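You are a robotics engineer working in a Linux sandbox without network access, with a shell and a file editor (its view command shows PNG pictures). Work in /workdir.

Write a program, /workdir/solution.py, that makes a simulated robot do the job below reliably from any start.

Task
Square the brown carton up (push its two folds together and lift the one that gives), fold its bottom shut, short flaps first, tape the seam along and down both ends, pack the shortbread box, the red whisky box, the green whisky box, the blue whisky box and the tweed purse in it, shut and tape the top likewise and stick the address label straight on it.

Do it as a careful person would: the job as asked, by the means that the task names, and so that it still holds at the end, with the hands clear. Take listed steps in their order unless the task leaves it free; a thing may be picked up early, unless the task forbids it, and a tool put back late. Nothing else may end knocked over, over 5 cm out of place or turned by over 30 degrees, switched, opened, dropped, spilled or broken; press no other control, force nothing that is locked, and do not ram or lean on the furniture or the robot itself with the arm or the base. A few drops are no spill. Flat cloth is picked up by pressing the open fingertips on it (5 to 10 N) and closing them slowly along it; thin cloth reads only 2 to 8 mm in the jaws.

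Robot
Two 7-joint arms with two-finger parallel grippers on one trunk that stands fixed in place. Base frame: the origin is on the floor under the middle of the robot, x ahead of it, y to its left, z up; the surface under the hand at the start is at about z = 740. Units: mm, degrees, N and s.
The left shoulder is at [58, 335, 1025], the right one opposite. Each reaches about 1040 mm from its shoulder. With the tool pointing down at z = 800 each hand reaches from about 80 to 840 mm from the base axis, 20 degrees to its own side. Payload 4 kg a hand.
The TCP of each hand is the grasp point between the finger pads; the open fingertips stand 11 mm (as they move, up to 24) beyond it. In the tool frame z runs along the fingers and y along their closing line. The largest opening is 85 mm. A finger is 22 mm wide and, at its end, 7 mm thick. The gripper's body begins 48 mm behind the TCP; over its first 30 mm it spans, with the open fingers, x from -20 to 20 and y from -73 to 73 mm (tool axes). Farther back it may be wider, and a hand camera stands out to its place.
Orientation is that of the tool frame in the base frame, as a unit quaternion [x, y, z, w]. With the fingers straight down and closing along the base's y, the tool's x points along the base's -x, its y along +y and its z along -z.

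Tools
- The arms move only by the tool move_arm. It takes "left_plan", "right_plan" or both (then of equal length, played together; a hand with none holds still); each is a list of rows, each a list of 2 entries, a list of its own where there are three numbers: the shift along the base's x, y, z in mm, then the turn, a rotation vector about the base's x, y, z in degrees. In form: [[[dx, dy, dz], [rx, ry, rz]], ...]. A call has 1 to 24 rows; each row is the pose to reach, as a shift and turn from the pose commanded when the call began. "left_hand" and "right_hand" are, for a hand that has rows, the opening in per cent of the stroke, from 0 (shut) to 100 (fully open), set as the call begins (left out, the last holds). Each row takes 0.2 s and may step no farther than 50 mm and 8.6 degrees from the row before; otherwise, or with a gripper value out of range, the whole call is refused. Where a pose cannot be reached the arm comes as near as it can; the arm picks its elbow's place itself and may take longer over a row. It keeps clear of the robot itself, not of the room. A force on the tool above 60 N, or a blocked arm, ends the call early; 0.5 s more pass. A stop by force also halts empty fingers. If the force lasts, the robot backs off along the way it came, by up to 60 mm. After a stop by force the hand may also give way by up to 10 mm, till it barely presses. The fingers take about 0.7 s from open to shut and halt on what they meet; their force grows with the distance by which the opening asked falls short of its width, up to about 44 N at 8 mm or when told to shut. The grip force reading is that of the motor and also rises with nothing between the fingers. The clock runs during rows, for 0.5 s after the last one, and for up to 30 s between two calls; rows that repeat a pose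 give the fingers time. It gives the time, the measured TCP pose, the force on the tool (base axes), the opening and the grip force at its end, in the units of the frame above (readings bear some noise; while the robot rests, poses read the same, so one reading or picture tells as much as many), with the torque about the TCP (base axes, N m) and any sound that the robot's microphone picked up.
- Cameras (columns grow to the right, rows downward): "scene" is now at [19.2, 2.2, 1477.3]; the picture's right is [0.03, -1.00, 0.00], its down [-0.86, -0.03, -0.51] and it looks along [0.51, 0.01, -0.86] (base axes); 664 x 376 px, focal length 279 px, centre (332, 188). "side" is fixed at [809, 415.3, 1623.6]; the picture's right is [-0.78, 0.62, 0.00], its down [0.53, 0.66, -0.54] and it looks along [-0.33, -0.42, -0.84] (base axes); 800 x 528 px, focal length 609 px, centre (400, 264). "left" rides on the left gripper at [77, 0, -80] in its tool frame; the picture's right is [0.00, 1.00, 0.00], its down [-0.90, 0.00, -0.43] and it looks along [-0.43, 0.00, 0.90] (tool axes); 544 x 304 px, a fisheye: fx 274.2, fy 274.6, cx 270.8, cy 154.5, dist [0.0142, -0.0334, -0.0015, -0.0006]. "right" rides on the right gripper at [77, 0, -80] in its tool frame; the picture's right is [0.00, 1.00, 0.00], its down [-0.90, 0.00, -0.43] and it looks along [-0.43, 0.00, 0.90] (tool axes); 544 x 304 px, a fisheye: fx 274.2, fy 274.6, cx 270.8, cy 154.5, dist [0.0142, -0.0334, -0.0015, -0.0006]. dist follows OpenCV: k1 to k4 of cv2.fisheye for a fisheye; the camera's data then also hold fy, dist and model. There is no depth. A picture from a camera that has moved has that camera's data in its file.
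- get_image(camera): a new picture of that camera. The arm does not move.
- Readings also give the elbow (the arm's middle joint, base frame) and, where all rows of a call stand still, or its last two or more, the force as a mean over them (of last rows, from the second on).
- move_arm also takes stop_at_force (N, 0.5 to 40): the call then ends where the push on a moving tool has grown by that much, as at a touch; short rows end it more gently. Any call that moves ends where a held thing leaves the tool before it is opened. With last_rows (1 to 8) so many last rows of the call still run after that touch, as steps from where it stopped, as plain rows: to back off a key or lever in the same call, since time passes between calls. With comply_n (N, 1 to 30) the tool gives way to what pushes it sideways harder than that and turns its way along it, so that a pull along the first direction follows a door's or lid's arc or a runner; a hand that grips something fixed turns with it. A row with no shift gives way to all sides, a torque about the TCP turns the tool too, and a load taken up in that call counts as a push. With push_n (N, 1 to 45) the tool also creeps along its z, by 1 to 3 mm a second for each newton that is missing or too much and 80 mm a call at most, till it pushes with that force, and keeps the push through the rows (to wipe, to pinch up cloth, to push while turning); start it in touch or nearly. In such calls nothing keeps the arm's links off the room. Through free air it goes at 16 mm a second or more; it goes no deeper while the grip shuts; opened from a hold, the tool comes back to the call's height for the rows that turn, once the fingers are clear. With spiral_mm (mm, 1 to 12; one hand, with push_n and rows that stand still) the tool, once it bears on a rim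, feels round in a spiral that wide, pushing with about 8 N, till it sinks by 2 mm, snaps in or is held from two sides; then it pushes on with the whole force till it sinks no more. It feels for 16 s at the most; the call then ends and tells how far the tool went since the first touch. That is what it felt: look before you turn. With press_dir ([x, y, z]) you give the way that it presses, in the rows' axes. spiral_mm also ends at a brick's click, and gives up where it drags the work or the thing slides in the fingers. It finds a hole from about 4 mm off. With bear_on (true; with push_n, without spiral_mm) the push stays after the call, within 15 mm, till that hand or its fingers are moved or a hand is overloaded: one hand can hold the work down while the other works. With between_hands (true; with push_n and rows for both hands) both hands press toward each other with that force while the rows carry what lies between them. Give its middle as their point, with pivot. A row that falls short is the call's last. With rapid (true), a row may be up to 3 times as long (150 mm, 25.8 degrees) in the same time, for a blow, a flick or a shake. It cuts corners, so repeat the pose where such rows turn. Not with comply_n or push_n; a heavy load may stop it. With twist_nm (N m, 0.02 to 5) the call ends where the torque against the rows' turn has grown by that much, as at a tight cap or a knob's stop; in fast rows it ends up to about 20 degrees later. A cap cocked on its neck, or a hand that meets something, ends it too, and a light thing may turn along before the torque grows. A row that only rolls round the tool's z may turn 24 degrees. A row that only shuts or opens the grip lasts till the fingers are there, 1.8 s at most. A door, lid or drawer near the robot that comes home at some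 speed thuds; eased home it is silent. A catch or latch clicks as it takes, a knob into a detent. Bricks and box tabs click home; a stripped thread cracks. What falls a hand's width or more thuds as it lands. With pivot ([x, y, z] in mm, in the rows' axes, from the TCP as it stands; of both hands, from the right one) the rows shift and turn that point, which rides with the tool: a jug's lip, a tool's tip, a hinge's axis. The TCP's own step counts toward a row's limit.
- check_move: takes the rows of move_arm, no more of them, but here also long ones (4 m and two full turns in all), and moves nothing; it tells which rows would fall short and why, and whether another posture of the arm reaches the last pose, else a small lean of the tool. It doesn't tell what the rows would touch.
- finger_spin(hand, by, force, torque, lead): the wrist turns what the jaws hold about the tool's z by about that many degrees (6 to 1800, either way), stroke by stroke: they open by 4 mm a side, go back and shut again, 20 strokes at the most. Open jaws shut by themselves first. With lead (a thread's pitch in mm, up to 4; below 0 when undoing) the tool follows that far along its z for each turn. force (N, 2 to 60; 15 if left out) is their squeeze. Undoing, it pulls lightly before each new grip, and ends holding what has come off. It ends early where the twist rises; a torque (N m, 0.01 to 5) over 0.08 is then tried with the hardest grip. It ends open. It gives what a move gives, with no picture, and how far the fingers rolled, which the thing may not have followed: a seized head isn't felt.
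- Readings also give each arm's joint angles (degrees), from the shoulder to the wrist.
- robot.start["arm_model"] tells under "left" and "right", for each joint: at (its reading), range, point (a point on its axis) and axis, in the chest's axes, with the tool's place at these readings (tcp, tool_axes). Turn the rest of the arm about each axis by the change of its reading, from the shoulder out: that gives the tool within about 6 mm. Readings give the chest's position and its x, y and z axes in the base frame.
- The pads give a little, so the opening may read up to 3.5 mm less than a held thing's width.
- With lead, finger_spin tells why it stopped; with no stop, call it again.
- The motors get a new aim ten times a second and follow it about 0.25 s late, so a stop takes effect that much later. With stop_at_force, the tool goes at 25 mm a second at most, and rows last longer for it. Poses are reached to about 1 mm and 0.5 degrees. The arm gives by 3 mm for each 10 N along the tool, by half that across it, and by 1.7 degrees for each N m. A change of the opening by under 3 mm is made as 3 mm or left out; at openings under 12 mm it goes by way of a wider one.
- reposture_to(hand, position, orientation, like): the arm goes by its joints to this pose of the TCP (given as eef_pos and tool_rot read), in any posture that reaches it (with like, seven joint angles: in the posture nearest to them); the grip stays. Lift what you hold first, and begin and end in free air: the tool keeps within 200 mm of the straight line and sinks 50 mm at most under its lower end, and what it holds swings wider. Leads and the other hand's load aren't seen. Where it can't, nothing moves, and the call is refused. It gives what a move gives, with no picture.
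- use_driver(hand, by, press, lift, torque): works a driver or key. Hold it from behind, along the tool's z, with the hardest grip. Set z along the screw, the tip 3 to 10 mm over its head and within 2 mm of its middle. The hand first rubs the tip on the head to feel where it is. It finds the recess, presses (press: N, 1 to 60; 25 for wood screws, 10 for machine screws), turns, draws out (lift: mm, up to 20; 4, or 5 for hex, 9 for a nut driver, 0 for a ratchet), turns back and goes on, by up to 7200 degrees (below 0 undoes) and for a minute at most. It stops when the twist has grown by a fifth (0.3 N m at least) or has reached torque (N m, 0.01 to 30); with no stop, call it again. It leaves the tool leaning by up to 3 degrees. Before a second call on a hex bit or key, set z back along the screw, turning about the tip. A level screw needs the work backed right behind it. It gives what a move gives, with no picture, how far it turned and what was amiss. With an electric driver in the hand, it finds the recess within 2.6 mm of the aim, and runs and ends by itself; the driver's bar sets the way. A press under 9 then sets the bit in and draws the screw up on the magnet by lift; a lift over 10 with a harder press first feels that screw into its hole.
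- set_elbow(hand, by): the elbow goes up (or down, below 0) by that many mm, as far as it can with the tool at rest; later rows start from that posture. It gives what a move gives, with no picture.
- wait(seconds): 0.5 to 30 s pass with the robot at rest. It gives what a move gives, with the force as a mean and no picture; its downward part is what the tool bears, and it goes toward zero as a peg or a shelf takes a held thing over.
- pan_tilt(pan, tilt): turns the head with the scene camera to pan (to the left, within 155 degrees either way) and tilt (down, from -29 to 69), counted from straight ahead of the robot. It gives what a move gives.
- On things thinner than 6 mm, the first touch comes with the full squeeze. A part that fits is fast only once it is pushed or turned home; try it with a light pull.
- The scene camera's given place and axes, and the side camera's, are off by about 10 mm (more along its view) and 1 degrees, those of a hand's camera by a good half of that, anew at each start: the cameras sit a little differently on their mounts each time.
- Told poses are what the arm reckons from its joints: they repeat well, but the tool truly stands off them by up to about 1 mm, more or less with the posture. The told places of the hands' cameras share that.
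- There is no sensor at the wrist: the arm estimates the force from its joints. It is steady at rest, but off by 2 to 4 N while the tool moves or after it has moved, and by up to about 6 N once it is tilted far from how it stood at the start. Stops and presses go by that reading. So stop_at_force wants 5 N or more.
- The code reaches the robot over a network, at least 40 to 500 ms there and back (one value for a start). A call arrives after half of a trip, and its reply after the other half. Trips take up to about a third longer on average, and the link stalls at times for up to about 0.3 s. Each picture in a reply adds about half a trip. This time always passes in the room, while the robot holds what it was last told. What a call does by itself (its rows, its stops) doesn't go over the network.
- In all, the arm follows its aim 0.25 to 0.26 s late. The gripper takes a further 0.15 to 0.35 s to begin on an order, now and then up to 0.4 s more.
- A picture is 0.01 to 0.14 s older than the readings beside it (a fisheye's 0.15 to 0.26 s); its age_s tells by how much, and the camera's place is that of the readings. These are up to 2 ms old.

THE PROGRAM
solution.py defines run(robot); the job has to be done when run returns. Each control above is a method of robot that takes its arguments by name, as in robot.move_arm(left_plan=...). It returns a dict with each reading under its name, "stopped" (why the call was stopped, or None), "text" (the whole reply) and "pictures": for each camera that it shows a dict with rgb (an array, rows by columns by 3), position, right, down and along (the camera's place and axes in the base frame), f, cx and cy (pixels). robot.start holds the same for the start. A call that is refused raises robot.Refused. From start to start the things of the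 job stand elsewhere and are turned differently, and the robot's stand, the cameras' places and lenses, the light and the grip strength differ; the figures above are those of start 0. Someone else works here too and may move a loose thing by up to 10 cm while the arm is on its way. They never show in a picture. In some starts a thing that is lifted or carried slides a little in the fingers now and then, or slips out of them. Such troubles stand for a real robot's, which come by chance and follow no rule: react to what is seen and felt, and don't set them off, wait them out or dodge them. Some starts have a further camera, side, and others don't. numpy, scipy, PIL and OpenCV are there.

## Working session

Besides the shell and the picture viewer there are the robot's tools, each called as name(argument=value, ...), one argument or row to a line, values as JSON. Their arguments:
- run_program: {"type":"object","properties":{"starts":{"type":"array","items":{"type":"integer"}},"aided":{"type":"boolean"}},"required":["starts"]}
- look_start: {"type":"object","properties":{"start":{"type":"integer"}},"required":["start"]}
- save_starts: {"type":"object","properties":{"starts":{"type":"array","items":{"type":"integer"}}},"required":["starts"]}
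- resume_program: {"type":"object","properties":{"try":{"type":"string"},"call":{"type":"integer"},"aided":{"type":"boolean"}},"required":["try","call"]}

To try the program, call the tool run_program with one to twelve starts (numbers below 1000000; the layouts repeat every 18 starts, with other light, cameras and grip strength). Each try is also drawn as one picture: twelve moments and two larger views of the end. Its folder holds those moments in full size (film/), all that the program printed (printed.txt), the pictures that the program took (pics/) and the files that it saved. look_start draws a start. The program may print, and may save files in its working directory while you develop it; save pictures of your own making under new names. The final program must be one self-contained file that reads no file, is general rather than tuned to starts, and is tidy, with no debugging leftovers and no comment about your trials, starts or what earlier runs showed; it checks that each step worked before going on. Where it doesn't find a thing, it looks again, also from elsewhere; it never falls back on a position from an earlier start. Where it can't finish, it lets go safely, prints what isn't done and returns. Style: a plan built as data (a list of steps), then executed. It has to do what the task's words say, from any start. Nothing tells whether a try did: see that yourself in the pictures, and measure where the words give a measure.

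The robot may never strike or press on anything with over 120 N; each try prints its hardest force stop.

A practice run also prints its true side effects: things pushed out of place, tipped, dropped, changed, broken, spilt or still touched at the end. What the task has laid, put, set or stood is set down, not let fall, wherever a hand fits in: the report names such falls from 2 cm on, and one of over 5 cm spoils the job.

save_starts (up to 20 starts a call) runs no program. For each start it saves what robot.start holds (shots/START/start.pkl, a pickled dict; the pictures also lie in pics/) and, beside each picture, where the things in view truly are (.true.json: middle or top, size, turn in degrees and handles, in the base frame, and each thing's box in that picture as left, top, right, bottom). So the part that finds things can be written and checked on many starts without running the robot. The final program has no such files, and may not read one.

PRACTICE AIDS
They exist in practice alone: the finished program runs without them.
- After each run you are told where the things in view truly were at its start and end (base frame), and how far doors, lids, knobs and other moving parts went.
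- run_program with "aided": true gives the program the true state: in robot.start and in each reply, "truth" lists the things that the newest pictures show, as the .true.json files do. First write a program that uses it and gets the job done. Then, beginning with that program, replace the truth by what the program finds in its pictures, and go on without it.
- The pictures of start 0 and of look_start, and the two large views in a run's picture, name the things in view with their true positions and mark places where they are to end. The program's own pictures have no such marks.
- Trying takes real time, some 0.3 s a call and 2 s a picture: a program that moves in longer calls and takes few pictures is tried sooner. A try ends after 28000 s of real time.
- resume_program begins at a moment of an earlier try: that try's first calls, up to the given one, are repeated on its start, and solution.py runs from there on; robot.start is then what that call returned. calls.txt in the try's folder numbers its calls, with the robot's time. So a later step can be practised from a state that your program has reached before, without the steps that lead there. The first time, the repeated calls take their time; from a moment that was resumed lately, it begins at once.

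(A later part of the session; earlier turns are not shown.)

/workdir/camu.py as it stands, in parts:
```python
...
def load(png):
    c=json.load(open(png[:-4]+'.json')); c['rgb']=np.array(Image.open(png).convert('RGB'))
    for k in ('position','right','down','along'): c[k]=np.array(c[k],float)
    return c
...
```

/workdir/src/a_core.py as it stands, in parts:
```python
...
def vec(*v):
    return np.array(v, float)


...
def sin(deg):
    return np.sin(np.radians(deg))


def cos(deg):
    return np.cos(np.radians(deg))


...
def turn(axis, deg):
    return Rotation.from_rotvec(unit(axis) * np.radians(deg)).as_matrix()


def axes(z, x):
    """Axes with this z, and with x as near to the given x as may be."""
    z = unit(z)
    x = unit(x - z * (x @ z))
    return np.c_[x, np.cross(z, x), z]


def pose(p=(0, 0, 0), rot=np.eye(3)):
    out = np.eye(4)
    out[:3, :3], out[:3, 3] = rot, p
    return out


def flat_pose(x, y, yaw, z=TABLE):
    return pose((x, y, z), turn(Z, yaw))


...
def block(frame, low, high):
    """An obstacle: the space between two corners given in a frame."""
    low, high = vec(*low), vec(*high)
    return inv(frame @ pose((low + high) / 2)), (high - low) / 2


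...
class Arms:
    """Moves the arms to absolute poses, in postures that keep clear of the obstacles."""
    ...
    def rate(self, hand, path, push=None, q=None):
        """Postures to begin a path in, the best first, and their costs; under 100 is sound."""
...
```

```bash
cd /workdir && cat src/a_core.py
```

```text
import re

import cv2
import numpy as np
from scipy import ndimage, optimize
from scipy.spatial.transform import Rotation

X, Y, Z = np.eye(3)
HANDS = ("left", "right")
SIDE = {"left": 1, "right": -1}
TABLE = 740.0


class Trouble(Exception):
    """A step did not work out."""


# ---------------------------------------------------------------- geometry

def vec(*v):
    return np.array(v, float)


def norm(v):
    return np.linalg.norm(v, axis=-1)


def unit(v):
    return v / norm(v)[..., None]


def sin(deg):
    return np.sin(np.radians(deg))


def cos(deg):
    return np.cos(np.radians(deg))


def wrap(deg, period=360):
    return (deg + period / 2) % period - period / 2


def turn(axis, deg):
    return Rotation.from_rotvec(unit(axis) * np.radians(deg)).as_matrix()


def axes(z, x):
    """Axes with this z, and with x as near to the given x as may be."""
    z = unit(z)
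    x = unit(x - z * (x @ z))
    return np.c_[x, np.cross(z, x), z]


def pose(p=(0, 0, 0), rot=np.eye(3)):
    out = np.eye(4)
    out[:3, :3], out[:3, 3] = rot, p
    return out


def flat_pose(x, y, yaw, z=TABLE):
    return pose((x, y, z), turn(Z, yaw))


def yaw_of(frame):
    return np.degrees(np.arctan2(frame[1, 0], frame[0, 0]))


def shifted(frame, by):
    return pose(by) @ frame


def at(frame, points):
    return np.asarray(points, float) @ frame[:3, :3].T + frame[:3, 3]


def inv(frame):
    return np.linalg.inv(frame)


def difference(a, b):
    """Shift (mm) and rotation vector (degrees) that lead from pose a to pose b."""
    spin = Rotation.from_matrix(b[:3, :3] @ a[:3, :3].T).as_rotvec()
    return b[:3, 3] - a[:3, 3], np.degrees(spin)


def between(a, b, part):
    shift, spin = difference(a, b)
    rot = Rotation.from_rotvec(np.radians(spin) * part).as_matrix()
    return pose(a[:3, 3] + shift * part, rot @ a[:3, :3])


def subdivide(paths, step, degrees):
    """Cuts paths of equal length into rows that stay in step with one another."""
    rows = [[] for _ in paths]
    for i in range(1, len(paths[0])):
        legs = [difference(p[i - 1], p[i]) for p in paths]
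        n = max(1, *(int(np.ceil(max(norm(s) / step, norm(r) / degrees) - 1e-6)) for s, r in legs))
        for out, p in zip(rows, paths):
            out += [between(p[i - 1], p[i], (j + 1) / n) for j in range(n)]
    return rows


def tip_reach(width):
    """How far the fingertips stand beyond the TCP at this opening."""
    return 23.5 - 0.92 * (56.9 - np.sqrt(57.15 ** 2 - (width / 2 - 5) ** 2))


def tip_pose(point, rot, width=0):
    """The tool's pose with the middle between its fingertips at this point."""
    return pose(point - rot[:, 2] * tip_reach(width), rot)


# ---------------------------------------------------------------- arm model

LOW = vec(-175, -126, -175, 2, -175, -117, -175)
HIGH = vec(175, 126, 175, 145, 175, 117, 175)
SENSE = {"left": vec(-1, 1, 1, 1, 1, 1, 1), "right": vec(1, 1, -1, 1, -1, 1, -1)}
SHOULDER = {"left": vec(60, 330, 1025), "right": vec(60, -330, 1025)}
UPPER_ARM, FOREARM, HAND = 420.8, 314.4, 309.5
FLANGE = np.diag([-1.0, -1.0, 1.0])
HAND_BALLS = np.array([  # x, y, z and radius in the tool frame
    (0, 30, 0, 22), (0, -30, 0, 22), (0, 48, -55, 26), (0, -48, -55, 26), (0, 0, -85, 42),
    (78, 0, -97, 26), (-36, 0, -103, 26), (55, 22, -155, 34), (55, -22, -155, 34),
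    (0, 0, -135, 42), (0, 0, -190, 46), (0, 0, -250, 48)], float)


def joint_turn(angle, about_y):
    c, s, o, i = np.cos(angle), np.sin(angle), 0 * angle, 0 * angle + 1
    terms = [c, o, s, o, i, o, -s, o, c] if about_y else [c, -s, o, s, c, o, o, o, i]
    return np.stack(terms, -1).reshape(np.shape(angle) + (3, 3))


def forward(hand, q):
    """TCP, tool axes, elbow, wrist and joint axes for any array of postures."""
    angle = np.radians(q) * SENSE[hand]
    rot, links, joint_axes = np.eye(3), [], []
    for j in range(7):
        rot = rot @ joint_turn(angle[..., j], j % 2)
        links.append(rot[..., 2])
        joint_axes.append(rot[..., 1 if j % 2 else 2] * SENSE[hand][j])
    elbow = SHOULDER[hand] + UPPER_ARM * links[1]
    wrist = elbow + FOREARM * links[3]
    return wrist + HAND * links[6], rot @ FLANGE, elbow, wrist, np.stack(joint_axes, -2)


def tool_at(hand, q):
    return pose(*forward(hand, q)[:2])


def postures(hand, goal, step=6):
    """All postures within the joint ranges that give this pose, one per step of the elbow."""
    span = goal[:3, 3] - HAND * goal[:3, 2] - SHOULDER[hand]
    d = norm(span)
    bend = (d * d - UPPER_ARM ** 2 - FOREARM ** 2) / (2 * UPPER_ARM * FOREARM)
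    if abs(bend) > 1:
        return np.zeros((0, 7))
    swing = np.radians(np.arange(-180, 180, step))[:, None]
    ring = axes(span, Z + 1e-6 * X)
    along = (UPPER_ARM ** 2 + d * d - FOREARM ** 2) / (2 * d)
    out = np.sqrt(UPPER_ARM ** 2 - along ** 2) * (np.cos(swing) * ring[:, 0] + np.sin(swing) * ring[:, 1])
    upper = (along * ring[:, 2] + out) / UPPER_ARM
    fore = (span - upper * UPPER_ARM) / FOREARM
    q4 = np.full(len(upper), np.arccos(bend))
    q2, q1 = np.arccos(np.clip(upper[:, 2], -1, 1)), np.arctan2(upper[:, 1], upper[:, 0])
    rot = joint_turn(q1, 0) @ joint_turn(q2, 1)
    local = np.einsum("nji,nj->ni", rot, fore)
    q3 = np.arctan2(local[:, 1], local[:, 0])
    rest = (rot @ joint_turn(q3, 0) @ joint_turn(q4, 1)).transpose(0, 2, 1) @ goal[:3, :3] @ FLANGE
    found = []
    for s in (1, -1):
        q5 = np.arctan2(s * rest[:, 1, 2], s * rest[:, 0, 2])
        q6 = s * np.arccos(np.clip(rest[:, 2, 2], -1, 1))
        q7 = np.arctan2(s * rest[:, 2, 1], -s * rest[:, 2, 0])
        found.append(np.degrees(np.stack([q1, q2, q3, q4, q5, q6, q7], -1)) * SENSE[hand])
    q = np.concatenate(found)
    return q[joint_margin(q) >= 0]


def follow(hand, q, rows):
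    """The postures through which rows take the arm, and by how much it misses them."""
    track, miss = [q], np.zeros(q.shape[:-1])
    for row in rows:
        for _ in range(3):
            tcp, rot, elbow, wrist, joint_axes = forward(hand, q)
            pivots = np.stack([SHOULDER[hand] + 0 * elbow] * 3 + [elbow] * 2 + [wrist] * 2, -2)
            jac = np.concatenate([np.cross(joint_axes, tcp[..., None, :] - pivots) / 300, joint_axes], -1)
            spin = np.cross(np.swapaxes(rot, -1, -2), row[:3, :3].T).sum(-2) / 2
            error = np.concatenate([(row[:3, 3] - tcp) / 300, spin], -1)
            gram = np.swapaxes(jac, -1, -2) @ jac + 1e-3 * np.eye(6)
            q = q + np.degrees(jac @ np.linalg.solve(gram, error[..., None]))[..., 0]
        track.append(q)
        miss = np.maximum(miss, 300 * norm(error))
    return np.array(track), miss


def joint_margin(q):
    return np.minimum(q - LOW, HIGH - q).min(-1)


def arm_balls(hand, q, load=()):
    """Balls that cover the links (the first ten), the hand and what it holds."""
    tcp, rot, elbow, wrist, _ = forward(hand, q)
    links = [SHOULDER[hand] + (elbow - SHOULDER[hand]) * f for f in (0.35, 0.55, 0.75, 1)]
    links += [elbow + (wrist - elbow) * f for f in (0.22, 0.42, 0.62, 0.8, 1)] + [wrist + 55 * rot[..., 2]]
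    carried = np.vstack([HAND_BALLS, *load])
    held = tcp[..., None, :] + carried[:, :3] @ np.swapaxes(rot, -1, -2)
    radii = np.r_[55, 55, 58, 68, 52, 48, 48, 50, 60, 48, carried[:, 3]]
    return np.concatenate([np.stack(links, -2), held], -2), radii


def block(frame, low, high):
    """An obstacle: the space between two corners given in a frame."""
    low, high = vec(*low), vec(*high)
    return inv(frame @ pose((low + high) / 2)), (high - low) / 2


def distance_to(blocks, points):
    least = np.full(points.shape[:-1], 1e3)
    for into, half in blocks:
        d = np.abs(at(into, points)) - half
        least = np.minimum(least, norm(np.maximum(d, 0)) + np.minimum(d.max(-1), 0))
    return least


OWN_BODY = [block(pose(), (-60, -45, 700), (45, 45, 1420)), block(pose(), (-70, -100, 1420), (70, 100, 1560)),
            block(pose(), (-200, -420, 600), (140, 420, 745))]


# ---------------------------------------------------------------- moving the arms

class Arms:
    """Moves the arms to absolute poses, in postures that keep clear of the obstacles."""

    def __init__(self, robot):
        self.robot, self.state = robot, robot.start
        self.aim = {h: self.tool(h) for h in HANDS}
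        self.load = {h: [] for h in HANDS}
        self.obstacles = lambda hand: []
        self.random = np.random.default_rng(0)

    def tool(self, hand):
        return pose(self.state[hand + "_eef_pos"], Rotation.from_quat(self.state[hand + "_tool_rot"]).as_matrix())

    def joints(self, hand):
        return vec(*self.state[hand + "_joint angles"])

    def force(self, hand):
        return vec(*self.state[hand + "_ft_force"])

    def width(self, hand):
        return self.state[hand + "_grip_width"]

    def wait(self, seconds):
        self.state = self.robot.wait(seconds=seconds)

    def grip(self, **widths):
        self.move(**{h: self.aim[h] for h in widths}, **{h + "_width": w for h, w in widths.items()}, hold=3)

    def move(self, left=None, right=None, left_width=None, right_width=None, step=40, degrees=7, hold=0,
             may_stop=False, **options):
        """Runs through the given poses. Returns why it stopped, which is trouble unless may_stop."""
        goals = {h: g if isinstance(g, list) else [g] for h, g in zip(HANDS, (left, right)) if g is not None}
        rows = subdivide([[self.aim[h], *g] for h, g in goals.items()], step, degrees)
        rows = {h: r + r[-1:] * hold for h, r in zip(goals, rows)}
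        grips = {h + "_hand": float(np.clip(w / 0.85, 0, 100))
                 for h, w in zip(HANDS, (left_width, right_width)) if w is not None}
        stopped = None
        while not stopped and all(rows.values()):
            plans = {h + "_plan": [[v.tolist() for v in difference(self.aim[h], row)] for row in r[:24]]
                     for h, r in rows.items()}
            self.state = self.robot.move_arm(**plans, **grips, **options)
            stopped, done, grips = self.state["stopped"], 24, {}
            self.report()
            for h, r in rows.items():
                self.aim[h] = r[:24][-1]
                off = norm(self.aim[h][:3, 3] - self.tool(h)[:3, 3])
                if off > 15 and not stopped and "push_n" not in options:
                    stopped = f"the {h} hand fell short"
                if stopped or "push_n" in options or (off > 2 and norm(self.force(h)) < 5):
                    self.aim[h] = self.tool(h)
            if stopped and "left the tool" in stopped and not any(self.load[h] for h in rows):
                stopped, done = None, max(1, int(re.search(r"row (\d+)", self.state["text"]).group(1)) - 1)
                done = min(done, len(next(iter(rows.values()))))
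                rest = subdivide([[self.aim[h], *r[done:]] for h, r in rows.items()], 49, 8.4)
                rows, done = dict(zip(rows, rest)), 0
            rows = {h: r[done:] for h, r in rows.items()}
        if stopped and not may_stop:
            raise Trouble(stopped)
        return stopped

    def report(self):
        pass

    def clearance(self, hand, q, links_only=False, other_arm=True):
        """The least gap between the arm in these postures and anything else."""
        centres, radii = arm_balls(hand, q, self.load[hand])
        if links_only:
            centres, radii = centres[..., :10, :], radii[:10]
        other = HANDS[hand == "left"]
        bases = [block(pose(SHOULDER[other]), (-45, -45, -290), (45, 45, 45))]
        gap = (distance_to(OWN_BODY + bases + self.obstacles(hand), centres) - radii).min(-1)
        own_base = [block(pose(SHOULDER[hand]), (-45, -45, -290), (45, 45, 45))]
        gap = np.minimum(gap, (distance_to(own_base, centres[..., 6:, :]) - radii[6:]).min(-1))
        if other_arm:
            theirs, their_radii = arm_balls(other, self.joints(other), self.load[other])
            squares = (centres ** 2).sum(-1)[..., None] - 2 * centres @ theirs.T + (theirs ** 2).sum(-1)
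            gap = np.minimum(gap, (np.sqrt(np.abs(squares)) - their_radii - radii[:, None]).min((-1, -2)))
        return gap

    def rate(self, hand, path, push=None, q=None):
        """Postures to begin a path in, the best first, and their costs; under 100 is sound."""
        q = postures(hand, path[0]) if q is None else q
        if not len(q):
            return q, np.array([1e4])
        track, miss = follow(hand, q, subdivide([path], 45, 9)[0])
        _, rot, elbow, _, joint_axes = forward(hand, track)
        outward = SIDE[hand] * elbow[..., 1]
        cost = 0.25 * np.maximum(0, 24 - joint_margin(track).min(0)) ** 2 + 10 * np.maximum(0, miss - 1)
        cost += 0.08 * np.maximum(0, 35 - self.clearance(hand, track, True, False).min(0)) ** 2
        cost += 0.1 * np.maximum(0, 330 - outward).max(0) + 0.02 * np.maximum(0, outward - 450).max(0)
        cost += 0.05 * np.maximum(0, 1150 - elbow[..., 2]).max(0) + 0.1 * np.maximum(0, -elbow[..., 0]).max(0)
        cost += 0.5 * np.maximum(0, np.abs(np.diff(track, axis=0)).max((0, 2), initial=0) - 12)
        if push is not None:
            lever = np.abs(np.cross(joint_axes[-1, :, 4:6], (HAND + 24) * rot[-1, :, None, :, 2]) @ push).max(-1)
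            cost += 3 * np.maximum(0, 50 - 9000 / lever)
        order = np.argsort(cost + 0.04 * np.abs(q - self.joints(hand)).max(1))
        return q[order], cost[order]

    def route(self, hand, goal):
        """Postures that lead to the goal by straight joint moves which keep clear, or None."""
        start = self.joints(hand)
        ends = self.clearance(hand, np.array([start, goal]))
        part = np.linspace(0, 1, 25)[1:-1, None, None]

        def shortfall(a, b):
            q = a + (b - a) * part
            need = np.minimum(20, np.minimum(*[e - 4 + 0.6 * np.abs(q - end).max(-1)
                                               for e, end in zip(ends, (start, goal))]))
            return np.maximum(0, need - self.clearance(hand, q)).max(0)

        if shortfall(start[None], goal[None])[0] == 0:
            return [goal]
        ready = vec(-10, 10, -10 * SIDE[hand], 105, 0, 62, 0)
        for spread in (15, 25, 40, 55):
            middle = (start + goal) / 2
            via = middle + (ready - middle) * self.random.random((160, 1)) * (1, 1, 1, 1, 1, 1, 0)
            via = np.clip(via + self.random.normal(0, spread, via.shape), LOW + 10, HIGH - 10)
            via = via[self.clearance(hand, via) > 25]
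            via = via[(shortfall(start[None], via) == 0) & (shortfall(via, goal[None]) == 0)]
            if len(via):
                return [via[np.argmin(norm(via - start) + norm(via - goal))], goal]
        return None

    def reposture(self, hand, q, goal=None):
        """A straight joint move, cut into pieces along which the tool stays near a straight line."""
        start = self.joints(hand)
        tcp = forward(hand, np.linspace(start, q, 15))[0]
        bow = norm(tcp - np.linspace(tcp[0], tcp[-1], 15)).max()
        if bow > 150 or tcp[:, 2].min() < min(tcp[0, 2], tcp[-1, 2]) - 30:
            self.reposture(hand, (start + q) / 2)
            return self.reposture(hand, q, goal)
        goal = tool_at(hand, q) if goal is None else goal
        try:
            self.state = self.robot.reposture_to(hand=hand, position=goal[:3, 3].tolist(), like=q.tolist(),
                                                 orientation=Rotation.from_matrix(goal[:3, :3]).as_quat().tolist())
        except self.robot.Refused as why:
            raise Trouble(str(why))
        self.report()
        self.aim[hand] = self.tool(hand)
        if self.state["stopped"]:
            raise Trouble(self.state["stopped"])

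    def travel(self, hand, *path, push=None):
        """Goes to the first pose of a path, in a posture from which the rest of it can be followed."""
        q, cost = self.rate(hand, list(path), push)
        for goal in q[cost < min(cost[0] + 40, 400)][:6] if len(q) else ():
            legs = self.route(hand, goal)
            if legs:
                for via in legs[:-1]:
                    self.reposture(hand, via)
                return self.reposture(hand, goal, path[0])
        raise Trouble(f"the {hand} arm finds no way")
```

```bash
cd /workdir && cat lib0.py && cat t7.py t8.py
```

```text
import numpy as np, json, pickle, time
from scipy.spatial.transform import Rotation as Rot
np.set_printoptions(precision=1, suppress=True, linewidth=160)
def A(*a): return np.array(a if len(a)>1 else a[0], float)
X,Y,Z=np.eye(3)
def unit(v): v=A(v); return v/np.linalg.norm(v)
def sd(d): return np.sin(np.radians(d))
def cd(d): return np.cos(np.radians(d))
def frame(z, y=None, x=None):
    z=unit(z)
    if y is not None:
        y=A(y); y=unit(y-z*(y@z)); x=np.cross(y,z)
    else:
        x=A(x); x=unit(x-z*(x@z)); y=np.cross(z,x)
    return np.c_[x,y,z]
def rot(axis,deg): return Rot.from_rotvec(unit(axis)*np.radians(deg)).as_matrix()
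def rz(d): return rot([0,0,1],d)
DOWN=frame([0,0,-1],y=[0,1,0])
# ---- kinematics (S-R-S)
LO=A(-175,-126,-175,2,-175,-117,-175); HI=A(175,126,175,145,175,117,175)
SIGN={'left':A(-1,1,1,1,1,1,1),'right':A(1,1,-1,1,-1,1,-1)}
SH={'left':A(60,330,1025),'right':A(60,-330,1025)}
L1,L2,L3=420.8,314.4,309.5
def _Rz(t):
    c,s,o,l=np.cos(t),np.sin(t),0*t,0*t+1; return np.stack([c,-s,o,s,c,o,o,o,l],-1).reshape(t.shape+(3,3))
def _Ry(t):
    c,s,o,l=np.cos(t),np.sin(t),0*t,0*t+1; return np.stack([c,o,s,o,l,o,-s,o,c],-1).reshape(t.shape+(3,3))
FLIP=np.diag([-1.,-1,1])
def fk(h,q):
    t=np.radians(np.asarray(q,float))*SIGN[h]; Rm=np.eye(3); ax=[]; Rs=[]
    for i in range(7):
        Rm=Rm@(_Ry if i%2 else _Rz)(t[...,i]); ax.append(Rm[...,:,1 if i%2 else 2]*SIGN[h][i]); Rs.append(Rm)
    E=SH[h]+L1*Rs[1][...,:,2]; W=E+L2*Rs[3][...,:,2]; P=W+L3*Rm[...,:,2]
    return P,Rm@FLIP,E,W,np.stack(ax,-2)
def wrap(d): return (d+180)%360-180
def iks(h,p,Rm,step=6):
    W=p-L3*Rm[:,2]; d=W-SH[h]; D=np.linalg.norm(d)
    c4=(D*D-L1*L1-L2*L2)/(2*L1*L2)
    if abs(c4)>1: return np.zeros((0,7))
    q4=np.arccos(c4); n=d/D; e1=unit(Z-n*n[2]); e2=np.cross(n,e1)
    al=(L1*L1+D*D-L2*L2)/(2*D); rr=np.sqrt(L1*L1-al*al); sw=np.radians(np.arange(-180,180,step))
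    u=(al*n+rr*(np.cos(sw)[:,None]*e1+np.sin(sw)[:,None]*e2))/L1; f=(d-u*L1)/L2; out=[]
    for s2 in (1,-1):
        t2=s2*np.arccos(np.clip(u[:,2],-1,1)); t1=np.arctan2(s2*u[:,1],s2*u[:,0]); R2=_Rz(t1)@_Ry(t2)
        fl=np.einsum('nji,nj->ni',R2,f); t3=np.arctan2(fl[:,1],fl[:,0]); R4=R2@_Rz(t3)@_Ry(q4+0*t3)
        M=R4.transpose(0,2,1)@(Rm@FLIP)
        for s6 in (1,-1):
            t6=s6*np.arccos(np.clip(M[:,2,2],-1,1)); t5=np.arctan2(s6*M[:,1,2],s6*M[:,0,2]); t7=np.arctan2(s6*M[:,2,1],-s6*M[:,2,0])
            out.append(np.degrees(np.stack([t1,t2,t3,q4+0*t3,t5,t6,t7],-1))*SIGN[h])
    q=np.concatenate(out); return q[((q>=LO)&(q<=HI)).all(1)]
def follow(h,q,poses):
    q=np.array(q,float); out=[]
    for p,Rm in poses:
        for it in range(3):
            P,T,E,W,ax=fk(h,q); o=np.stack([SH[h]+0*E]*3+[E]*2+[W]*2,-2)
            J=np.concatenate([np.cross(ax,P[...,None,:]-o)/300,ax],-1)
            e=np.concatenate([(p-P)/300,Rot.from_matrix(Rm@np.swapaxes(T,-1,-2)).as_rotvec()],-1)
            q=q+np.degrees(J@np.linalg.solve(np.swapaxes(J,-1,-2)@J+1e-3*np.eye(6),e[...,None]))[...,0]
        out.append(q)
    return np.array(out)
def margin(q): return np.minimum(q-LO,HI-q).min(-1)
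def dense(poses,step=40,deg=7):
    out=[poses[0]]
    for p,Rm in poses[1:]:
        p0,R0=out[-1]; rv=Rot.from_matrix(Rm@R0.T).as_rotvec()
        k=max(1,int(np.ceil(max(np.linalg.norm(p-p0)/step,np.degrees(np.linalg.norm(rv))/deg))))
        out+=[(p0+(p-p0)*j/k,Rot.from_rotvec(rv*j/k).as_matrix()@R0) for j in range(1,k+1)]
    return out
def posture(h,poses,qnow=None,info=False,push=None):
    q=iks(h,*poses[0]); sg=1 if h=='left' else -1
    if not len(q): return None
    Q=follow(h,q,dense(poses)); P,T,E,W,ax=fk(h,Q)
    m=margin(Q).min(0); cost=np.maximum(0,25-m)**2*0.1
    cost+=np.maximum(0,330-sg*E[...,1]).max(0)*0.1+np.maximum(0,1150-E[...,2]).max(0)*0.1+np.maximum(0,sg*E[...,1]-450).max(0)*0.03+np.maximum(0,-E[...,0]).max(0)*0.1
    cost+=np.abs(np.diff(Q,axis=0)).max((0,2),initial=0)*0.3+30*(q[:,1]<0)
    if push is not None: cost+=2*np.maximum(0,50-9000/np.abs(np.cross(ax[-1,:,4:6],333*T[-1,:,None,:,2])@push).max(-1))
    if qnow is not None: cost+=np.abs(q-qnow).max(1)*0.05
    k=cost.argmin()
    return (q[k],m[k],Q[:,k],cost[k]) if info else q[k]
class R:
    def __init__(s,robot):
        s.r=robot; s.last=robot.start; s.cmd={}
        for h in ('left','right'): s.sync(h)
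    def pose(s,h):
        return A(s.last[h+'_eef_pos']), Rot.from_quat(s.last[h+'_tool_rot']).as_matrix()
    def q(s,h): return A(s.last[h+'_joint angles'])
    def F(s,h): return A(s.last[h+'_ft_force'])
    def sync(s,h): s.cmd[h]=s.pose(h)
    def show(s,tag=''):
        l=s.last
        for h in ('left','right'):
            print(tag,h[0],'t',l['time'],l[h+'_eef_pos'],'F',l[h+'_ft_force'],'w',l[h+'_grip_width'],'q',l[h+'_joint angles'],l['stopped'] or '')
    def rp(s,h,*poses,push=None):
        poses=[(A(p),T) for p,T in poses]; q,m,_,c=posture(h,poses,s.q(h),True,push); p,Rm=poses[0]; t=s.last['time']
        s.last=s.r.reposture_to(hand=h,position=p.tolist(),orientation=Rot.from_matrix(Rm).as_quat().tolist(),like=q.tolist()); s.sync(h)
        print('rp',h,q.round(),'got',s.q(h).round(),'margin',round(m),'dt',round(s.last['time']-t,1),s.last['stopped'] or '')
    def go(s,left=None,right=None,lh=None,rh=None,step=40,deg=7,hold=0,**kw):
        tg={h:(v if isinstance(v,list) else [v]) for h,v in (('left',left),('right',right)) if v is not None}
        n=len(next(iter(tg.values())))
        cur={h:s.cmd[h] for h in tg}; rows={h:[] for h in tg}
        for i in range(n):
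            nx={h:(A(tg[h][i][0]) if tg[h][i][0] is not None else cur[h][0], tg[h][i][1] if tg[h][i][1] is not None else cur[h][1]) for h in tg}
            k=1
            for h in tg:
                k=max(k,int(np.ceil(np.linalg.norm(nx[h][0]-cur[h][0])/step)),int(np.ceil(np.degrees(Rot.from_matrix(nx[h][1]@cur[h][1].T).magnitude())/deg)))
            for h in tg:
                rv=Rot.from_matrix(nx[h][1]@cur[h][1].T).as_rotvec()
                for j in range(1,k+1):
                    rows[h].append((cur[h][0]+(nx[h][0]-cur[h][0])*j/k, Rot.from_rotvec(rv*j/k).as_matrix()@cur[h][1]))
            cur=nx
        for h in tg: rows[h]+= [rows[h][-1]]*hold
        N=len(next(iter(rows.values())))
        a=0
        while a<N:
            args=dict(kw)
            for h in tg:
                p0,R0=s.cmd[h]
                args[h+'_plan']=[[(p-p0).tolist(),np.degrees(Rot.from_matrix(Rm@R0.T).as_rotvec()).tolist()] for p,Rm in rows[h][a:a+24]]
            if a==0:
                if lh is not None: args['left_hand']=lh
                if rh is not None: args['right_hand']=rh
            s.last=s.r.move_arm(**args)
            for h in tg: s.cmd[h]=rows[h][a:a+24][-1]
            ex=[l for l in s.last['text'].split('\n') if not l.startswith(('time','left_','right_','chest','head','stops so')) and 'joints allow' not in l]
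            if ex: print('  !',[e.replace('the force on the tool changed by as much as was asked','force').split('; the commanded')[0] for e in ex])
            st=s.last['stopped'] or ''
            if 'left the tool' in st:
                import re; k=int(re.search(r'row (\d+)',s.last['text']).group(1))
                for h in tg: s.sync(h)
                a+=max(1,k-1); continue
            a+=24
            if s.last['stopped'] or any(np.linalg.norm(s.cmd[h][0]-s.pose(h)[0])>15 for h in tg):
                for h in tg: s.sync(h)
                break
        return s.last
    def pic(s,c):
        r=s.r.get_image(camera=c); s.lastpic=r
        if 'truth' in r: s.last['truth']=r['truth']
        return r['pictures'][c]
HIDE='t'
def tr(reply,pref='brown carton'):
    out=[]
    for t in reply.get('truth',[]):
        n=t['name']
        if 'connector' in n or 'stave' in n or not (n.startswith(pref) or 'tape' in n and 'gun' not in n): continue
        n=n.replace('brown carton','C').replace(' flap','').replace('bottom','b').replace('top','t')
        if 'now' in t and ('top' in t['name'] and HIDE=='t' or 'bottom' in t['name'] and HIDE=='b'): continue
        if 'now' in t: out.append(f"{n[2].upper()}{n[-1] if 'wall' not in n else 'w'}={t["now"]:.1f}")
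        elif n=='C': out.append(f"C{t['centre']}y{t['yaw']:.0f}t{t['tilt']}")
        elif n=='C inside': out.append(f"in{t['top']}")
        else: out.append(str(t))
    return ' '.join(sorted(out)).replace('.0','').replace(', ',',')
def thing(reply,name): return [t for t in reply['truth'] if t['name']==name]
def brief(r,tag='',t=True):
    l=r.last
    print(tag,*[f"{h[0]}{A(l[h+'_eef_pos']).round().astype(int)} F{A(l[h+'_ft_force']).round().astype(int)}" for h in ('left','right')],tr(l) if t else '')
def ang(r,n='left wall'):
    t=[t for t in r.last.get('truth',[]) if t['name']=='brown carton '+n]
    return t[0]['now'] if t else None
TAB=740.
def tipz(w): return 23.5-0.92*(56.9-np.sqrt(57.15**2-(w/2-5)**2))
def touch(p,T,n,w=0):
    """tool pose whose fingertip edge leading along n lies at p"""
    s=np.clip(T[:,0]@n*30,-1,1)
    return (A(p)-T@A(11*s,0,tipz(w)),T)
def squeeze(r,L,Rr,n,**kw):
    rows={}
    for h,P in (('left',L),('right',Rr)):
        p0,R0=r.cmd[h]
        rows[h+'_plan']=[[(p-p0).tolist(),np.degrees(Rot.from_matrix(Rm@R0.T).as_rotvec()).tolist()] for p,Rm in P]
    r.last=r.r.move_arm(push_n=n,between_hands=True,**rows,**kw); r.sync('left'); r.sync('right')
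    if r.last['stopped']: print('  !',r.last['stopped'])
def square(r,C,yaw):
    a=rz(yaw)[:,0]; b=np.cross(Z,a)
    RL=frame(-Z,x=-a); RR=frame(-Z,x=a)
    def L(s,t,h=0.8): T=rot(b,-t)@RL; return (C+a*s+Z*(h+22*sd(t))-T@A(-11,0,23.5),T)
    def Rr(s,h,t=0): T=rot(b,t)@RR; return (C+a*s+Z*h-T@A(-11,0,23.5),T)
    def V(th,inn=0,back=0):
        al=60; z=-cd(al)*a-sd(al)*Z; T=frame(z,x=b); y=-sd(al)*a+cd(al)*Z
        P2=C+a*(110+(150-inn)*cd(th))+Z*(3+(150-inn)*sd(th))+3*(Z+a*np.tan(np.radians(90-max(th,80)/2)))
        mid=P2-20*(a/np.tan(np.radians(max(th,al)))+Z)+20*y
        return (mid-z*22+(a*0.7+Z*0.7)*back,T)
    r.go(left=r.cmd['left'],right=r.cmd['right'],lh=40,rh=40)
    r.rp('left',L(-117,6,90),L(-117,6),push=a); r.rp('right',Rr(266,90,-4),Rr(266,1,-4),push=a)
    r.go(left=L(-117,6,10),right=Rr(266,10,-4)); r.go(left=L(-117,6),right=Rr(266,1,-4),step=5)
    r.go(left=L(-106,6),right=Rr(256,1,-4),step=5)
    for n,dz,dx,k in ((42,12,0,8),(22,35,-6,8),(6,6,-2,4)):
        pr,Tr=r.cmd['right']
        squeeze(r,[r.cmd['left']]*k,[(pr+(Z*dz+a*dx)*(i+1)/k,Tr) for i in range(k)],n); brief(r,n)
    C=C+a*((r.pose('left')[0]+r.pose('left')[1]@A(-11,0,23.5)-C)@a+111)
    arc=lambda th: Rr(110+150*cd(th)+3*sd(th),150*sd(th)-5)
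    ths=range(30,86,5)
    r.go(left=[L(-111-2*sd(t),np.clip(t-40,6,25)) for t in ths],right=[arc(t) for t in ths],step=20,hold=12); brief(r,85)
    r.go(right=[arc(t) for t in range(80,19,-10)]+[Rr(265,80),Rr(265,200)],step=25); brief(r,'rest')
    r.go(right=r.cmd['right'],rh=47)
    r.rp('right',V(28,0,70),V(90),V(131))
    r.go(right=[V(28,0,25),V(28)],step=12); brief(r,'V')
    r.go(right=[V(t,3*np.clip((t-60)/30,0,1)) for t in range(30,91,6)],step=20); brief(r,90)
    r.go(right=V(90,3),hold=5,push_n=18,press_dir=[0,0,-1]); brief(r,'press')
    inn=V(90,0)[0][2]-r.pose('right')[0][2]+5; print(inn)
    r.cmd['right']=(r.pose('right')[0]-Z*5,r.cmd['right'][1])
    r.go(left=[L(-140,25,30),L(-250,25,200)]); brief(r,'left off')
    r.go(right=[V(t,inn*np.clip((126-t)/20,0,1)) for t in range(96,133,6)],step=20); brief(r,132)
    r.last=r.r.wait(seconds=8)
    r.go(right=[V(t,inn*np.clip((126-t)/20,0,0.6)) for t in range(126,89,-6)],step=20); brief(r,90)
    r.go(right=V(90,0,70),step=15); brief(r,'off')
    return C
def rollposes(M,a,ph,gap,tau=35):
    b=np.cross(Z,a); d=-Z*cd(ph)+b*sd(ph); out=[]
    for s in (1,-1):
        z=s*a*cd(tau)+d*sd(tau); T=frame(z,x=-d)
        out.append(touch(M-s*a*(113+gap),T,s*a,85))
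    return out
def roll(r,M,a,up,down,M1=None):
    """M: middle of the walls; up/down: reach of the carton from M after / before, along the tube"""
    ph0=28; M1=M.copy() if M1 is None else M1
    hs=(M[2]-TAB,up); path=[]
    for k in range(0,14):
        f=k/13; p=M+(M1-M)*f; p[2]=TAB+hs[0]*cd(90*f)+hs[1]*sd(90*f)+10
        path.append((p,ph0-90*f))
    end=A(M1[0],M1[1],TAB+up)
    P=[rollposes(p,a,ph,0) for p,ph in path]
    pre=rollposes(M,a,ph0,60); r.go(left=r.cmd['left'],right=r.cmd['right'],lh=100,rh=100)
    for i,h in enumerate(('left','right')):
        r.rp(h,(pre[i][0]+Z*60,pre[i][1]),pre[i],*[p[i] for p in P[::4]],P[-1][i])
    r.go(left=pre[0],right=pre[1]); g=rollposes(M,a,ph0,0); r.go(left=g[0],right=g[1],step=10); brief(r,'at')
    squeeze(r,[r.cmd['left']]*5,[r.cmd['right']]*5,15); brief(r,'sq')
    off=[r.cmd[h][0]-g[i][0] for i,h in enumerate(('left','right'))]; off=[a*(o@a) for o in off]; print(off)
    squeeze(r,[(p[0][0]+off[0],p[0][1]) for p in P],[(p[1][0]+off[1],p[1][1]) for p in P],15); brief(r,'rolled')
    squeeze(r,[(r.cmd['left'][0]-Z*k,r.cmd['left'][1]) for k in (3,6,8,10,11)],[(r.cmd['right'][0]-Z*k,r.cmd['right'][1]) for k in (3,6,8,10,11)],12); brief(r,'down')
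    g=rollposes(end,a,ph0-90,25); r.go(left=g[0],right=g[1],step=8); brief(r,'let go')
    return end+(off[0]+off[1])/2
def flap_pose(H,e,psi,rad,T,gap=0):
    f=sd(psi)*e+cd(psi)*Z; n=-cd(psi)*e+sd(psi)*Z
    sup=11*abs(T[:,0]@n)+7*abs(T[:,1]@n)
    return (H+f*rad+n*(1.5+sup+gap)-T[:,2]*23.5,T)
def up(P,dz): return (P[0]+Z*dz,P[1])
def fold(r,M,a,zL,over=128):
    c=np.cross(Z,a); M=A(M[0],M[1],0)
    r.go(left=up(r.cmd['left'],150),right=up(r.cmd['right'],150),lh=0,rh=0)
    TS={'left':frame(a*sd(15)-Z*cd(15),x=-a),'right':frame(-a*sd(15)-Z*cd(15),x=a)}
    TL={'left':frame(a*sd(40)-Z*cd(40),x=-a),'right':frame(-a*sd(40)-Z*cd(40),x=a)}
    sg={'left':1,'right':-1}
    S=lambda h,psi,gap=0: flap_pose(M-sg[h]*a*111.5+Z*(zL-3.5),sg[h]*a,psi,55,TS[h],gap)
    Lg=lambda h,psi,gap=0: flap_pose(M-sg[h]*c*76.5+sg[h]*a*8+Z*zL,sg[h]*c,psi,52,TL[h],gap)
    def both(f,**k): r.go(left=f('left'),right=f('right'),**k)
    for h in sg: r.rp(h,up(S(h,0,15),40),S(h,over),up(Lg(h,0,15),50),Lg(h,90))
    both(lambda h:[S(h,0,15),S(h,0,2)],step=15)
    both(lambda h:[S(h,p) for p in range(10,91,10)],step=15); brief(r,90)
    both(lambda h:[S(h,p) for p in np.linspace(100,over,4)],step=15); brief(r,over); r.pic('side')
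    r.last=r.r.wait(seconds=8)
    both(lambda h:[S(h,p) for p in (115,100,85,70)]+[up(S(h,70),85)],step=20); brief(r,'rel')
    both(lambda h:[up(Lg(h,0,15),50),Lg(h,0,15),Lg(h,0,2)],step=25); r.pic('side'); brief(r,'long')
    both(lambda h:[Lg(h,p) for p in range(10,51,10)],step=15); brief(r,50)
    both(lambda h:[Lg(h,p) for p in range(60,91,10)],step=15); brief(r,90)
    both(lambda h:[Lg(h,90,-2)],step=15); brief(r,90); r.pic('side')
    r.last=r.r.wait(seconds=8)
    both(lambda h:[Lg(h,p) for p in (75,60,45,30,20)]+[up(Lg(h,20),60)],step=20); r.pic('side'); brief(r,'rel')
def run(robot):
    r=R(robot); c=thing(robot.start,'brown carton')[0]; yaw=c['yaw']; a=rz(yaw)[:,0]
    C=square(r,A(*c['centre'][:2],TAB),yaw); r.pic('side')
    if abs(ang(r)-90)>15: return
    M=roll(r,C+Z*78,a,125.5,0); print(M); r.pic('side'); r.last=robot.wait(seconds=1); brief(r)
def run(robot):
    r=R(robot); a=rz(-86.5)[:,0]
    fold(r,A(483,-18,0),a,916.5)
```

View /workdir/start0/pics/000_side.png

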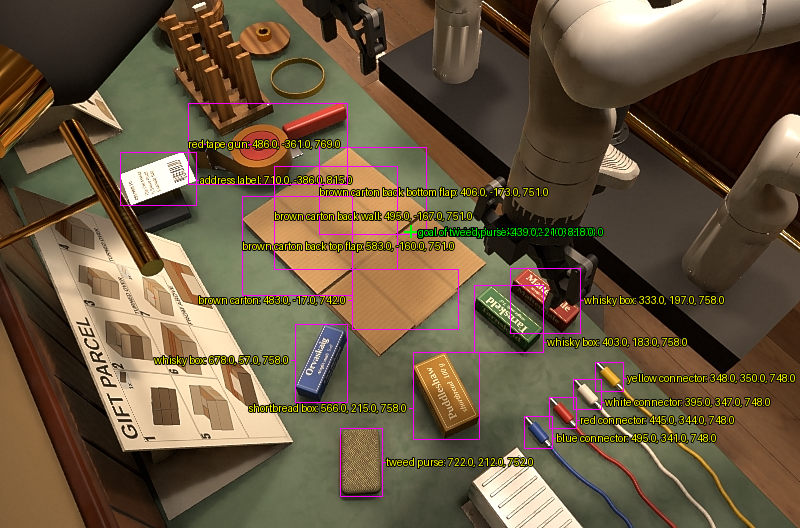

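View /workdir/start0/pics/000_scene.png

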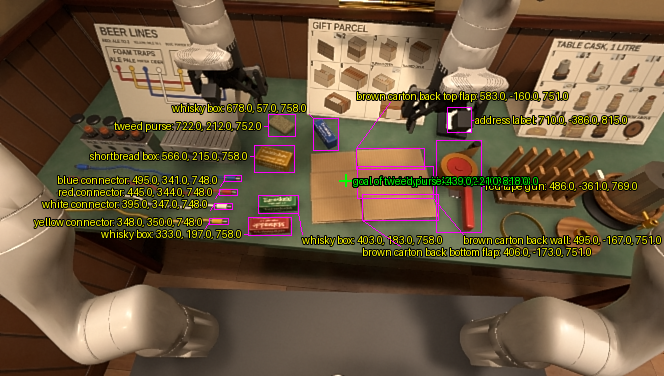

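```bash
cd /workdir && cat kstudy.py kstudy2.py; ls v | head -80; ls runs; cat camu.py mont.py
```

```text
import sys,pickle,time
exec(open('src/a_core.py').read())
np.set_printoptions(precision=0,suppress=True,linewidth=150)
class Rb: start=pickle.load(open('shots/0/start.pkl','rb'))
arms=Arms(Rb)
def room(edge,yaw=0): 
    T=flat_pose(edge,0,yaw)
    return [block(T,(365,-900,450),(900,900,700)),block(T,(490,-900,0),(900,900,700)),block(T,(0,-1500,-100),(900,1500,60))]
def gunpath(M,yaw,h,beta,cam):
    t=-turn(Z,yaw)[:,0]; w=np.cross(Z,t)
    G=pose((-185-20*(beta<-10),34.5,0),axes(vec(sin(beta),0,-cos(beta)),cam*X))
    def g(s,z,pitch):
        u=t*cos(pitch)-Z*sin(pitch); return pose(M+t*s+Z*z,np.c_[u,np.cross(w,u),w])@G
    return [g(-150,h+60,65),g(-150,h-45,65),g(-125,h-45,65),g(-125,h+12,65),g(0,h+12,90),g(125,h+12,115),g(125,h-45,115),g(130,h-66,142),g(170,h,142)]
for edge,x,y in ((262,440,-17),(262,483,-17),(262,440,-80),(220,400,43),(220,390,147),(350,540,-60),(300,480,150)):
    B=room(edge); arms.obstacles=lambda h:B
    for yaw in (-90,-105):
        out=[]
        for beta in (0,-20,-30):
            for cam in (1,-1):
                out.append(max(arms.rate('right',gunpath(vec(x,y,740),yaw,h,beta,cam))[1][0] for h in (178,105)))
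        print(edge,x,y,yaw,np.array(out))
import sys,pickle,time
exec(open('src/a_core.py').read())
np.set_printoptions(precision=0,suppress=True,linewidth=150)
class Rb: start=pickle.load(open('shots/0/start.pkl','rb'))
arms=Arms(Rb)
def room(edge,yaw=0): 
    T=flat_pose(edge,0,yaw)
    return [block(T,(365,-900,450),(900,900,700)),block(T,(490,-900,0),(900,900,700)),block(T,(0,-1500,-100),(900,1500,60))]
def gunpath(M,yaw,h,beta,cam):
    t=-turn(Z,yaw)[:,0]; w=np.cross(Z,t)
    G=pose((-185-20*(beta<-10),34.5,0),axes(vec(sin(beta),0,-cos(beta)),cam*X))
    def g(s,z,pitch):
        u=t*cos(pitch)-Z*sin(pitch); return pose(M+t*s+Z*z,np.c_[u,np.cross(w,u),w])@G
    return [g(-150,h+60,65),g(-150,h-45,65),g(-125,h-45,65),g(-125,h+12,65),g(0,h+12,90),g(125,h+12,115),g(125,h-45,115),g(130,h-66,142),g(170,h,142)]

for hand in ('right','left'):
  for edge,x,y in ((262,470,-17),(220,420,43),(220,420,147),(350,540,-60),(300,500,150)):
    B=room(edge); arms.obstacles=lambda h:B
    for beta in (0,-25,25):
        out=[max(arms.rate(hand,gunpath(vec(x,y,740),yaw,h,beta,-1))[1][0] for h in (178,105)) for yaw in range(-180,180,20)]
        print(hand[0],edge,x,y,beta,' '.join('   -' if o>999 else f'{o:4.0f}' for o in out))
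print(list(range(-180,180,20)))
a.png
b.png
c.png
d.png
m.png
002_start0
003_start0
004_start0
005_start0
006_start0
007_start0
008_start0
009_start0
010_start0
011_start0
012_start0
013_start0
014_start0
015_start0
016_start0
017_start0
018_start0
019_start0
020_start0
021_start0
022_start0
023_start0
024_start0
import numpy as np, json, cv2
from PIL import Image
def load(png):
    c=json.load(open(png[:-4]+'.json')); c['rgb']=np.array(Image.open(png).convert('RGB'))
    for k in ('position','right','down','along'): c[k]=np.array(c[k],float)
    return c
def proj(c,P):
    d=np.asarray(P,float)-c['position']; x=d@c['right']; y=d@c['down']; z=d@c['along']
    if 'dist' in c:
        r=np.hypot(x,y)+1e-9; t=np.arctan2(r,z); k=c['dist']; td=t*(1+k[0]*t**2+k[1]*t**4+k[2]*t**6+k[3]*t**8)
        td=np.where(t>1.4,10,td)
        return np.stack([c['cx']+c['f']*td*x/r,c['cy']+c['fy']*td*y/r],-1)
    z=np.maximum(z,1e-3)
    return np.stack([c['cx']+c['f']*x/z,c['cy']+c['f']*y/z],-1)
def ray(c,uv):
    uv=np.asarray(uv,float); x=(uv[...,0]-c['cx'])/c['f']; y=(uv[...,1]-c['cy'])/c.get('fy',c['f'])
    if 'dist' in c:
        td=np.hypot(x,y)+1e-9; t=td.copy(); k=c['dist']
        for _ in range(20): t=td/(1+k[0]*t**2+k[1]*t**4+k[2]*t**6+k[3]*t**8)
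        d=np.stack([np.sin(t)*x/td,np.sin(t)*y/td,np.cos(t)],-1)
    else: d=np.stack([x,y,np.ones_like(x)],-1)
    d=d@np.stack([c['right'],c['down'],c['along']]); return d/np.linalg.norm(d,axis=-1,keepdims=True)
def onz(c,uv,z):
    d=ray(c,uv); return c['position']+d*((z-c['position'][2])/d[...,2])[...,None]
def plane(c,o,u,v,ur,vr,s,grid=0):
    # image columns along u, rows along v
    o,u,v=[np.array(a,float) for a in (o,u,v)]
    U,V=np.meshgrid(np.arange(ur[0],ur[1],1/s),np.arange(vr[0],vr[1],1/s))
    m=proj(c,o+U[...,None]*u+V[...,None]*v).astype(np.float32)
    im=cv2.remap(c['rgb'],m[...,0],m[...,1],cv2.INTER_CUBIC)
    if grid:
        for g in range(int(np.ceil(ur[0]/grid))*grid,int(ur[1]),grid):
            x=int((g-ur[0])*s); im[:,x]=im[:,x]//2+np.array([0,120,120],np.uint8); cv2.putText(im,str(g),(x+2,12),0,0.4,(255,255,0))
        for g in range(int(np.ceil(vr[0]/grid))*grid,int(vr[1]),grid):
            y=int((g-vr[0])*s); im[y]=im[y]//2+np.array([0,120,120],np.uint8); cv2.putText(im,str(g),(2,y-2),0,0.4,(255,255,0))
    return im
def gam(im,g=0.6): return (255*(im/255.)**g).astype(np.uint8)
def save(f,im): Image.fromarray(im).save(f)
import sys,glob,os
from PIL import Image, ImageDraw
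# mont.py out cols scale files...
out,cols,sc=sys.argv[1],int(sys.argv[2]),float(sys.argv[3]); fs=sys.argv[4:]
ims=[Image.open(f).convert('RGB') for f in fs]
w=int(max(i.width for i in ims)*sc); h=int(max(i.height for i in ims)*sc)
W=Image.new('RGB',(w*cols,h*((len(ims)+cols-1)//cols)))
for k,(f,i) in enumerate(zip(fs,ims)):
    i=i.resize((int(i.width*sc),int(i.height*sc)),Image.LANCZOS)
    ImageDraw.Draw(i).text((3,3),os.path.basename(f),fill=(255,255,0))
    W.paste(i,((k%cols)*w,(k//cols)*h))
W.save(out)
```

```bash
cd /workdir && cat > kstudy3.py <<'E'
import sys,pickle,time
exec(open('src/a_core.py').read())
np.set_printoptions(precision=0,suppress=True,linewidth=150)
class Rb: start=pickle.load(open('shots/0/start.pkl','rb'))
arms=Arms(Rb)
def room(edge,yaw=0): 
    T=flat_pose(edge,0,yaw)
    return [block(T,(365,-900,450),(900,900,700)),block(T,(490,-900,0),(900,900,700)),block(T,(0,-1500,-100),(900,1500,60))]
def gunpath(M,yaw,h,beta,cam,p=80):
    t=-turn(Z,yaw)[:,0]; w=np.cross(Z,t)
    G=pose((-185-20*(beta<-10),34.5,0),axes(vec(sin(beta),0,-cos(beta)),cam*X))
    def g(s,z,pitch):
        u=t*cos(pitch)-Z*sin(pitch); return pose(M+t*s+Z*z,np.c_[u,np.cross(w,u),w])@G
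    return [g(-140,h+40,p),g(-140,h-45,p),g(-125,h-45,p),g(-125,h+12,p),g(125,h+12,p),g(160,h+12,90),g(160,h-50,90),g(170,h+40,90)]
if __name__=='__main__':
  print(' '*18,' '.join(f'{y:4d}' for y in range(-120,50,15)))
  for hand in ('right',):
    for edge,x,y in ((262,470,-17),(262,500,60),(220,440,43),(220,440,147),(350,560,-60),(300,520,150)):
      B=room(edge); arms.obstacles=lambda h:B
      for beta in (0,10):
       for cam in (-1,1):
        out=[max(arms.rate(hand,gunpath(vec(x,y,740),yaw,h,beta,cam))[1][0] for h in (178,105)) for yaw in range(-120,50,15)]
        print(f'{edge} {x} {y:4d} {beta:2d} {cam:2d}',' '.join('   -' if o>999 else f'{o:4.0f}' for o in out))
E
time python kstudy3.py
```

```text
                   -120 -105  -90  -75  -60  -45  -30  -15    0   15   30   45
262 470  -17  0 -1  227    -    -    -  277  271  331  272  197  688    -    -
262 470  -17  0  1  227    -    -    -  277  271  331  272  197  684    -    -
262 470  -17 10 -1  241    -    -    -  234  233  308  532  730  805    -    -
262 470  -17 10  1  241    -    -    -  236  236  308  532  730  805    -    -
262 500   60  0 -1  134  103    -    -  120   96  130  210  219    -    -    -
262 500   60  0  1  134  103    -    -  120   96  135  210  219    -    -    -
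262 500   60 10 -1   87  114    -    -   99   77  115  749  694    -    -    -
262 500   60 10  1   87  114    -    -   99   82  115  749  694    -    -    -
220 440   43  0 -1  497  320    -    -    -  221  261  318  233  887    -    -
220 440   43  0  1  497  320    -    -    -  221  267  318  233  884    -    -
220 440   43 10 -1  469  296    -    -    -  186  246  684  763    -    -    -
220 440   43 10  1  469  296    -    -    -  190  248  684  763    -    -    -
220 440  147  0 -1    -  276  497    -  149   94   74  176  168  883    -    -
220 440  147  0  1    -  276  497    -  149   94   74  176  171  883    -    -
220 440  147 10 -1    -  247  445  190  134   71   64  556  706    -    -    -
220 440  147 10  1    -  247  444  190  133   72   65  556  706    -    -    -
350 560  -60  0 -1  108    -    -  160  125  162  149  112  129    -    -    -
350 560  -60  0  1  108    -    -  160  125  171  149  112  126    -    -    -
350 560  -60 10 -1  121    -    -  134  102  152  132  415  790    -    -    -
350 560  -60 10  1  121    -    -  134  104  159  132  415  790    -    -    -
300 520  150  0 -1    -   68   68   86   43   23   27  106  130    -    -    -
300 520  150  0  1    -   68   68   86   43   23   27  105  127    -    -    -
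300 520  150 10 -1    -  208   72   82   37   19   22  504  686    -    -    -
300 520  150 10  1    -  208   72   82   37   19   22  506  686    -    -    -
real	0m17.590s
user	0m15.015s
sys	0m0.478s
```

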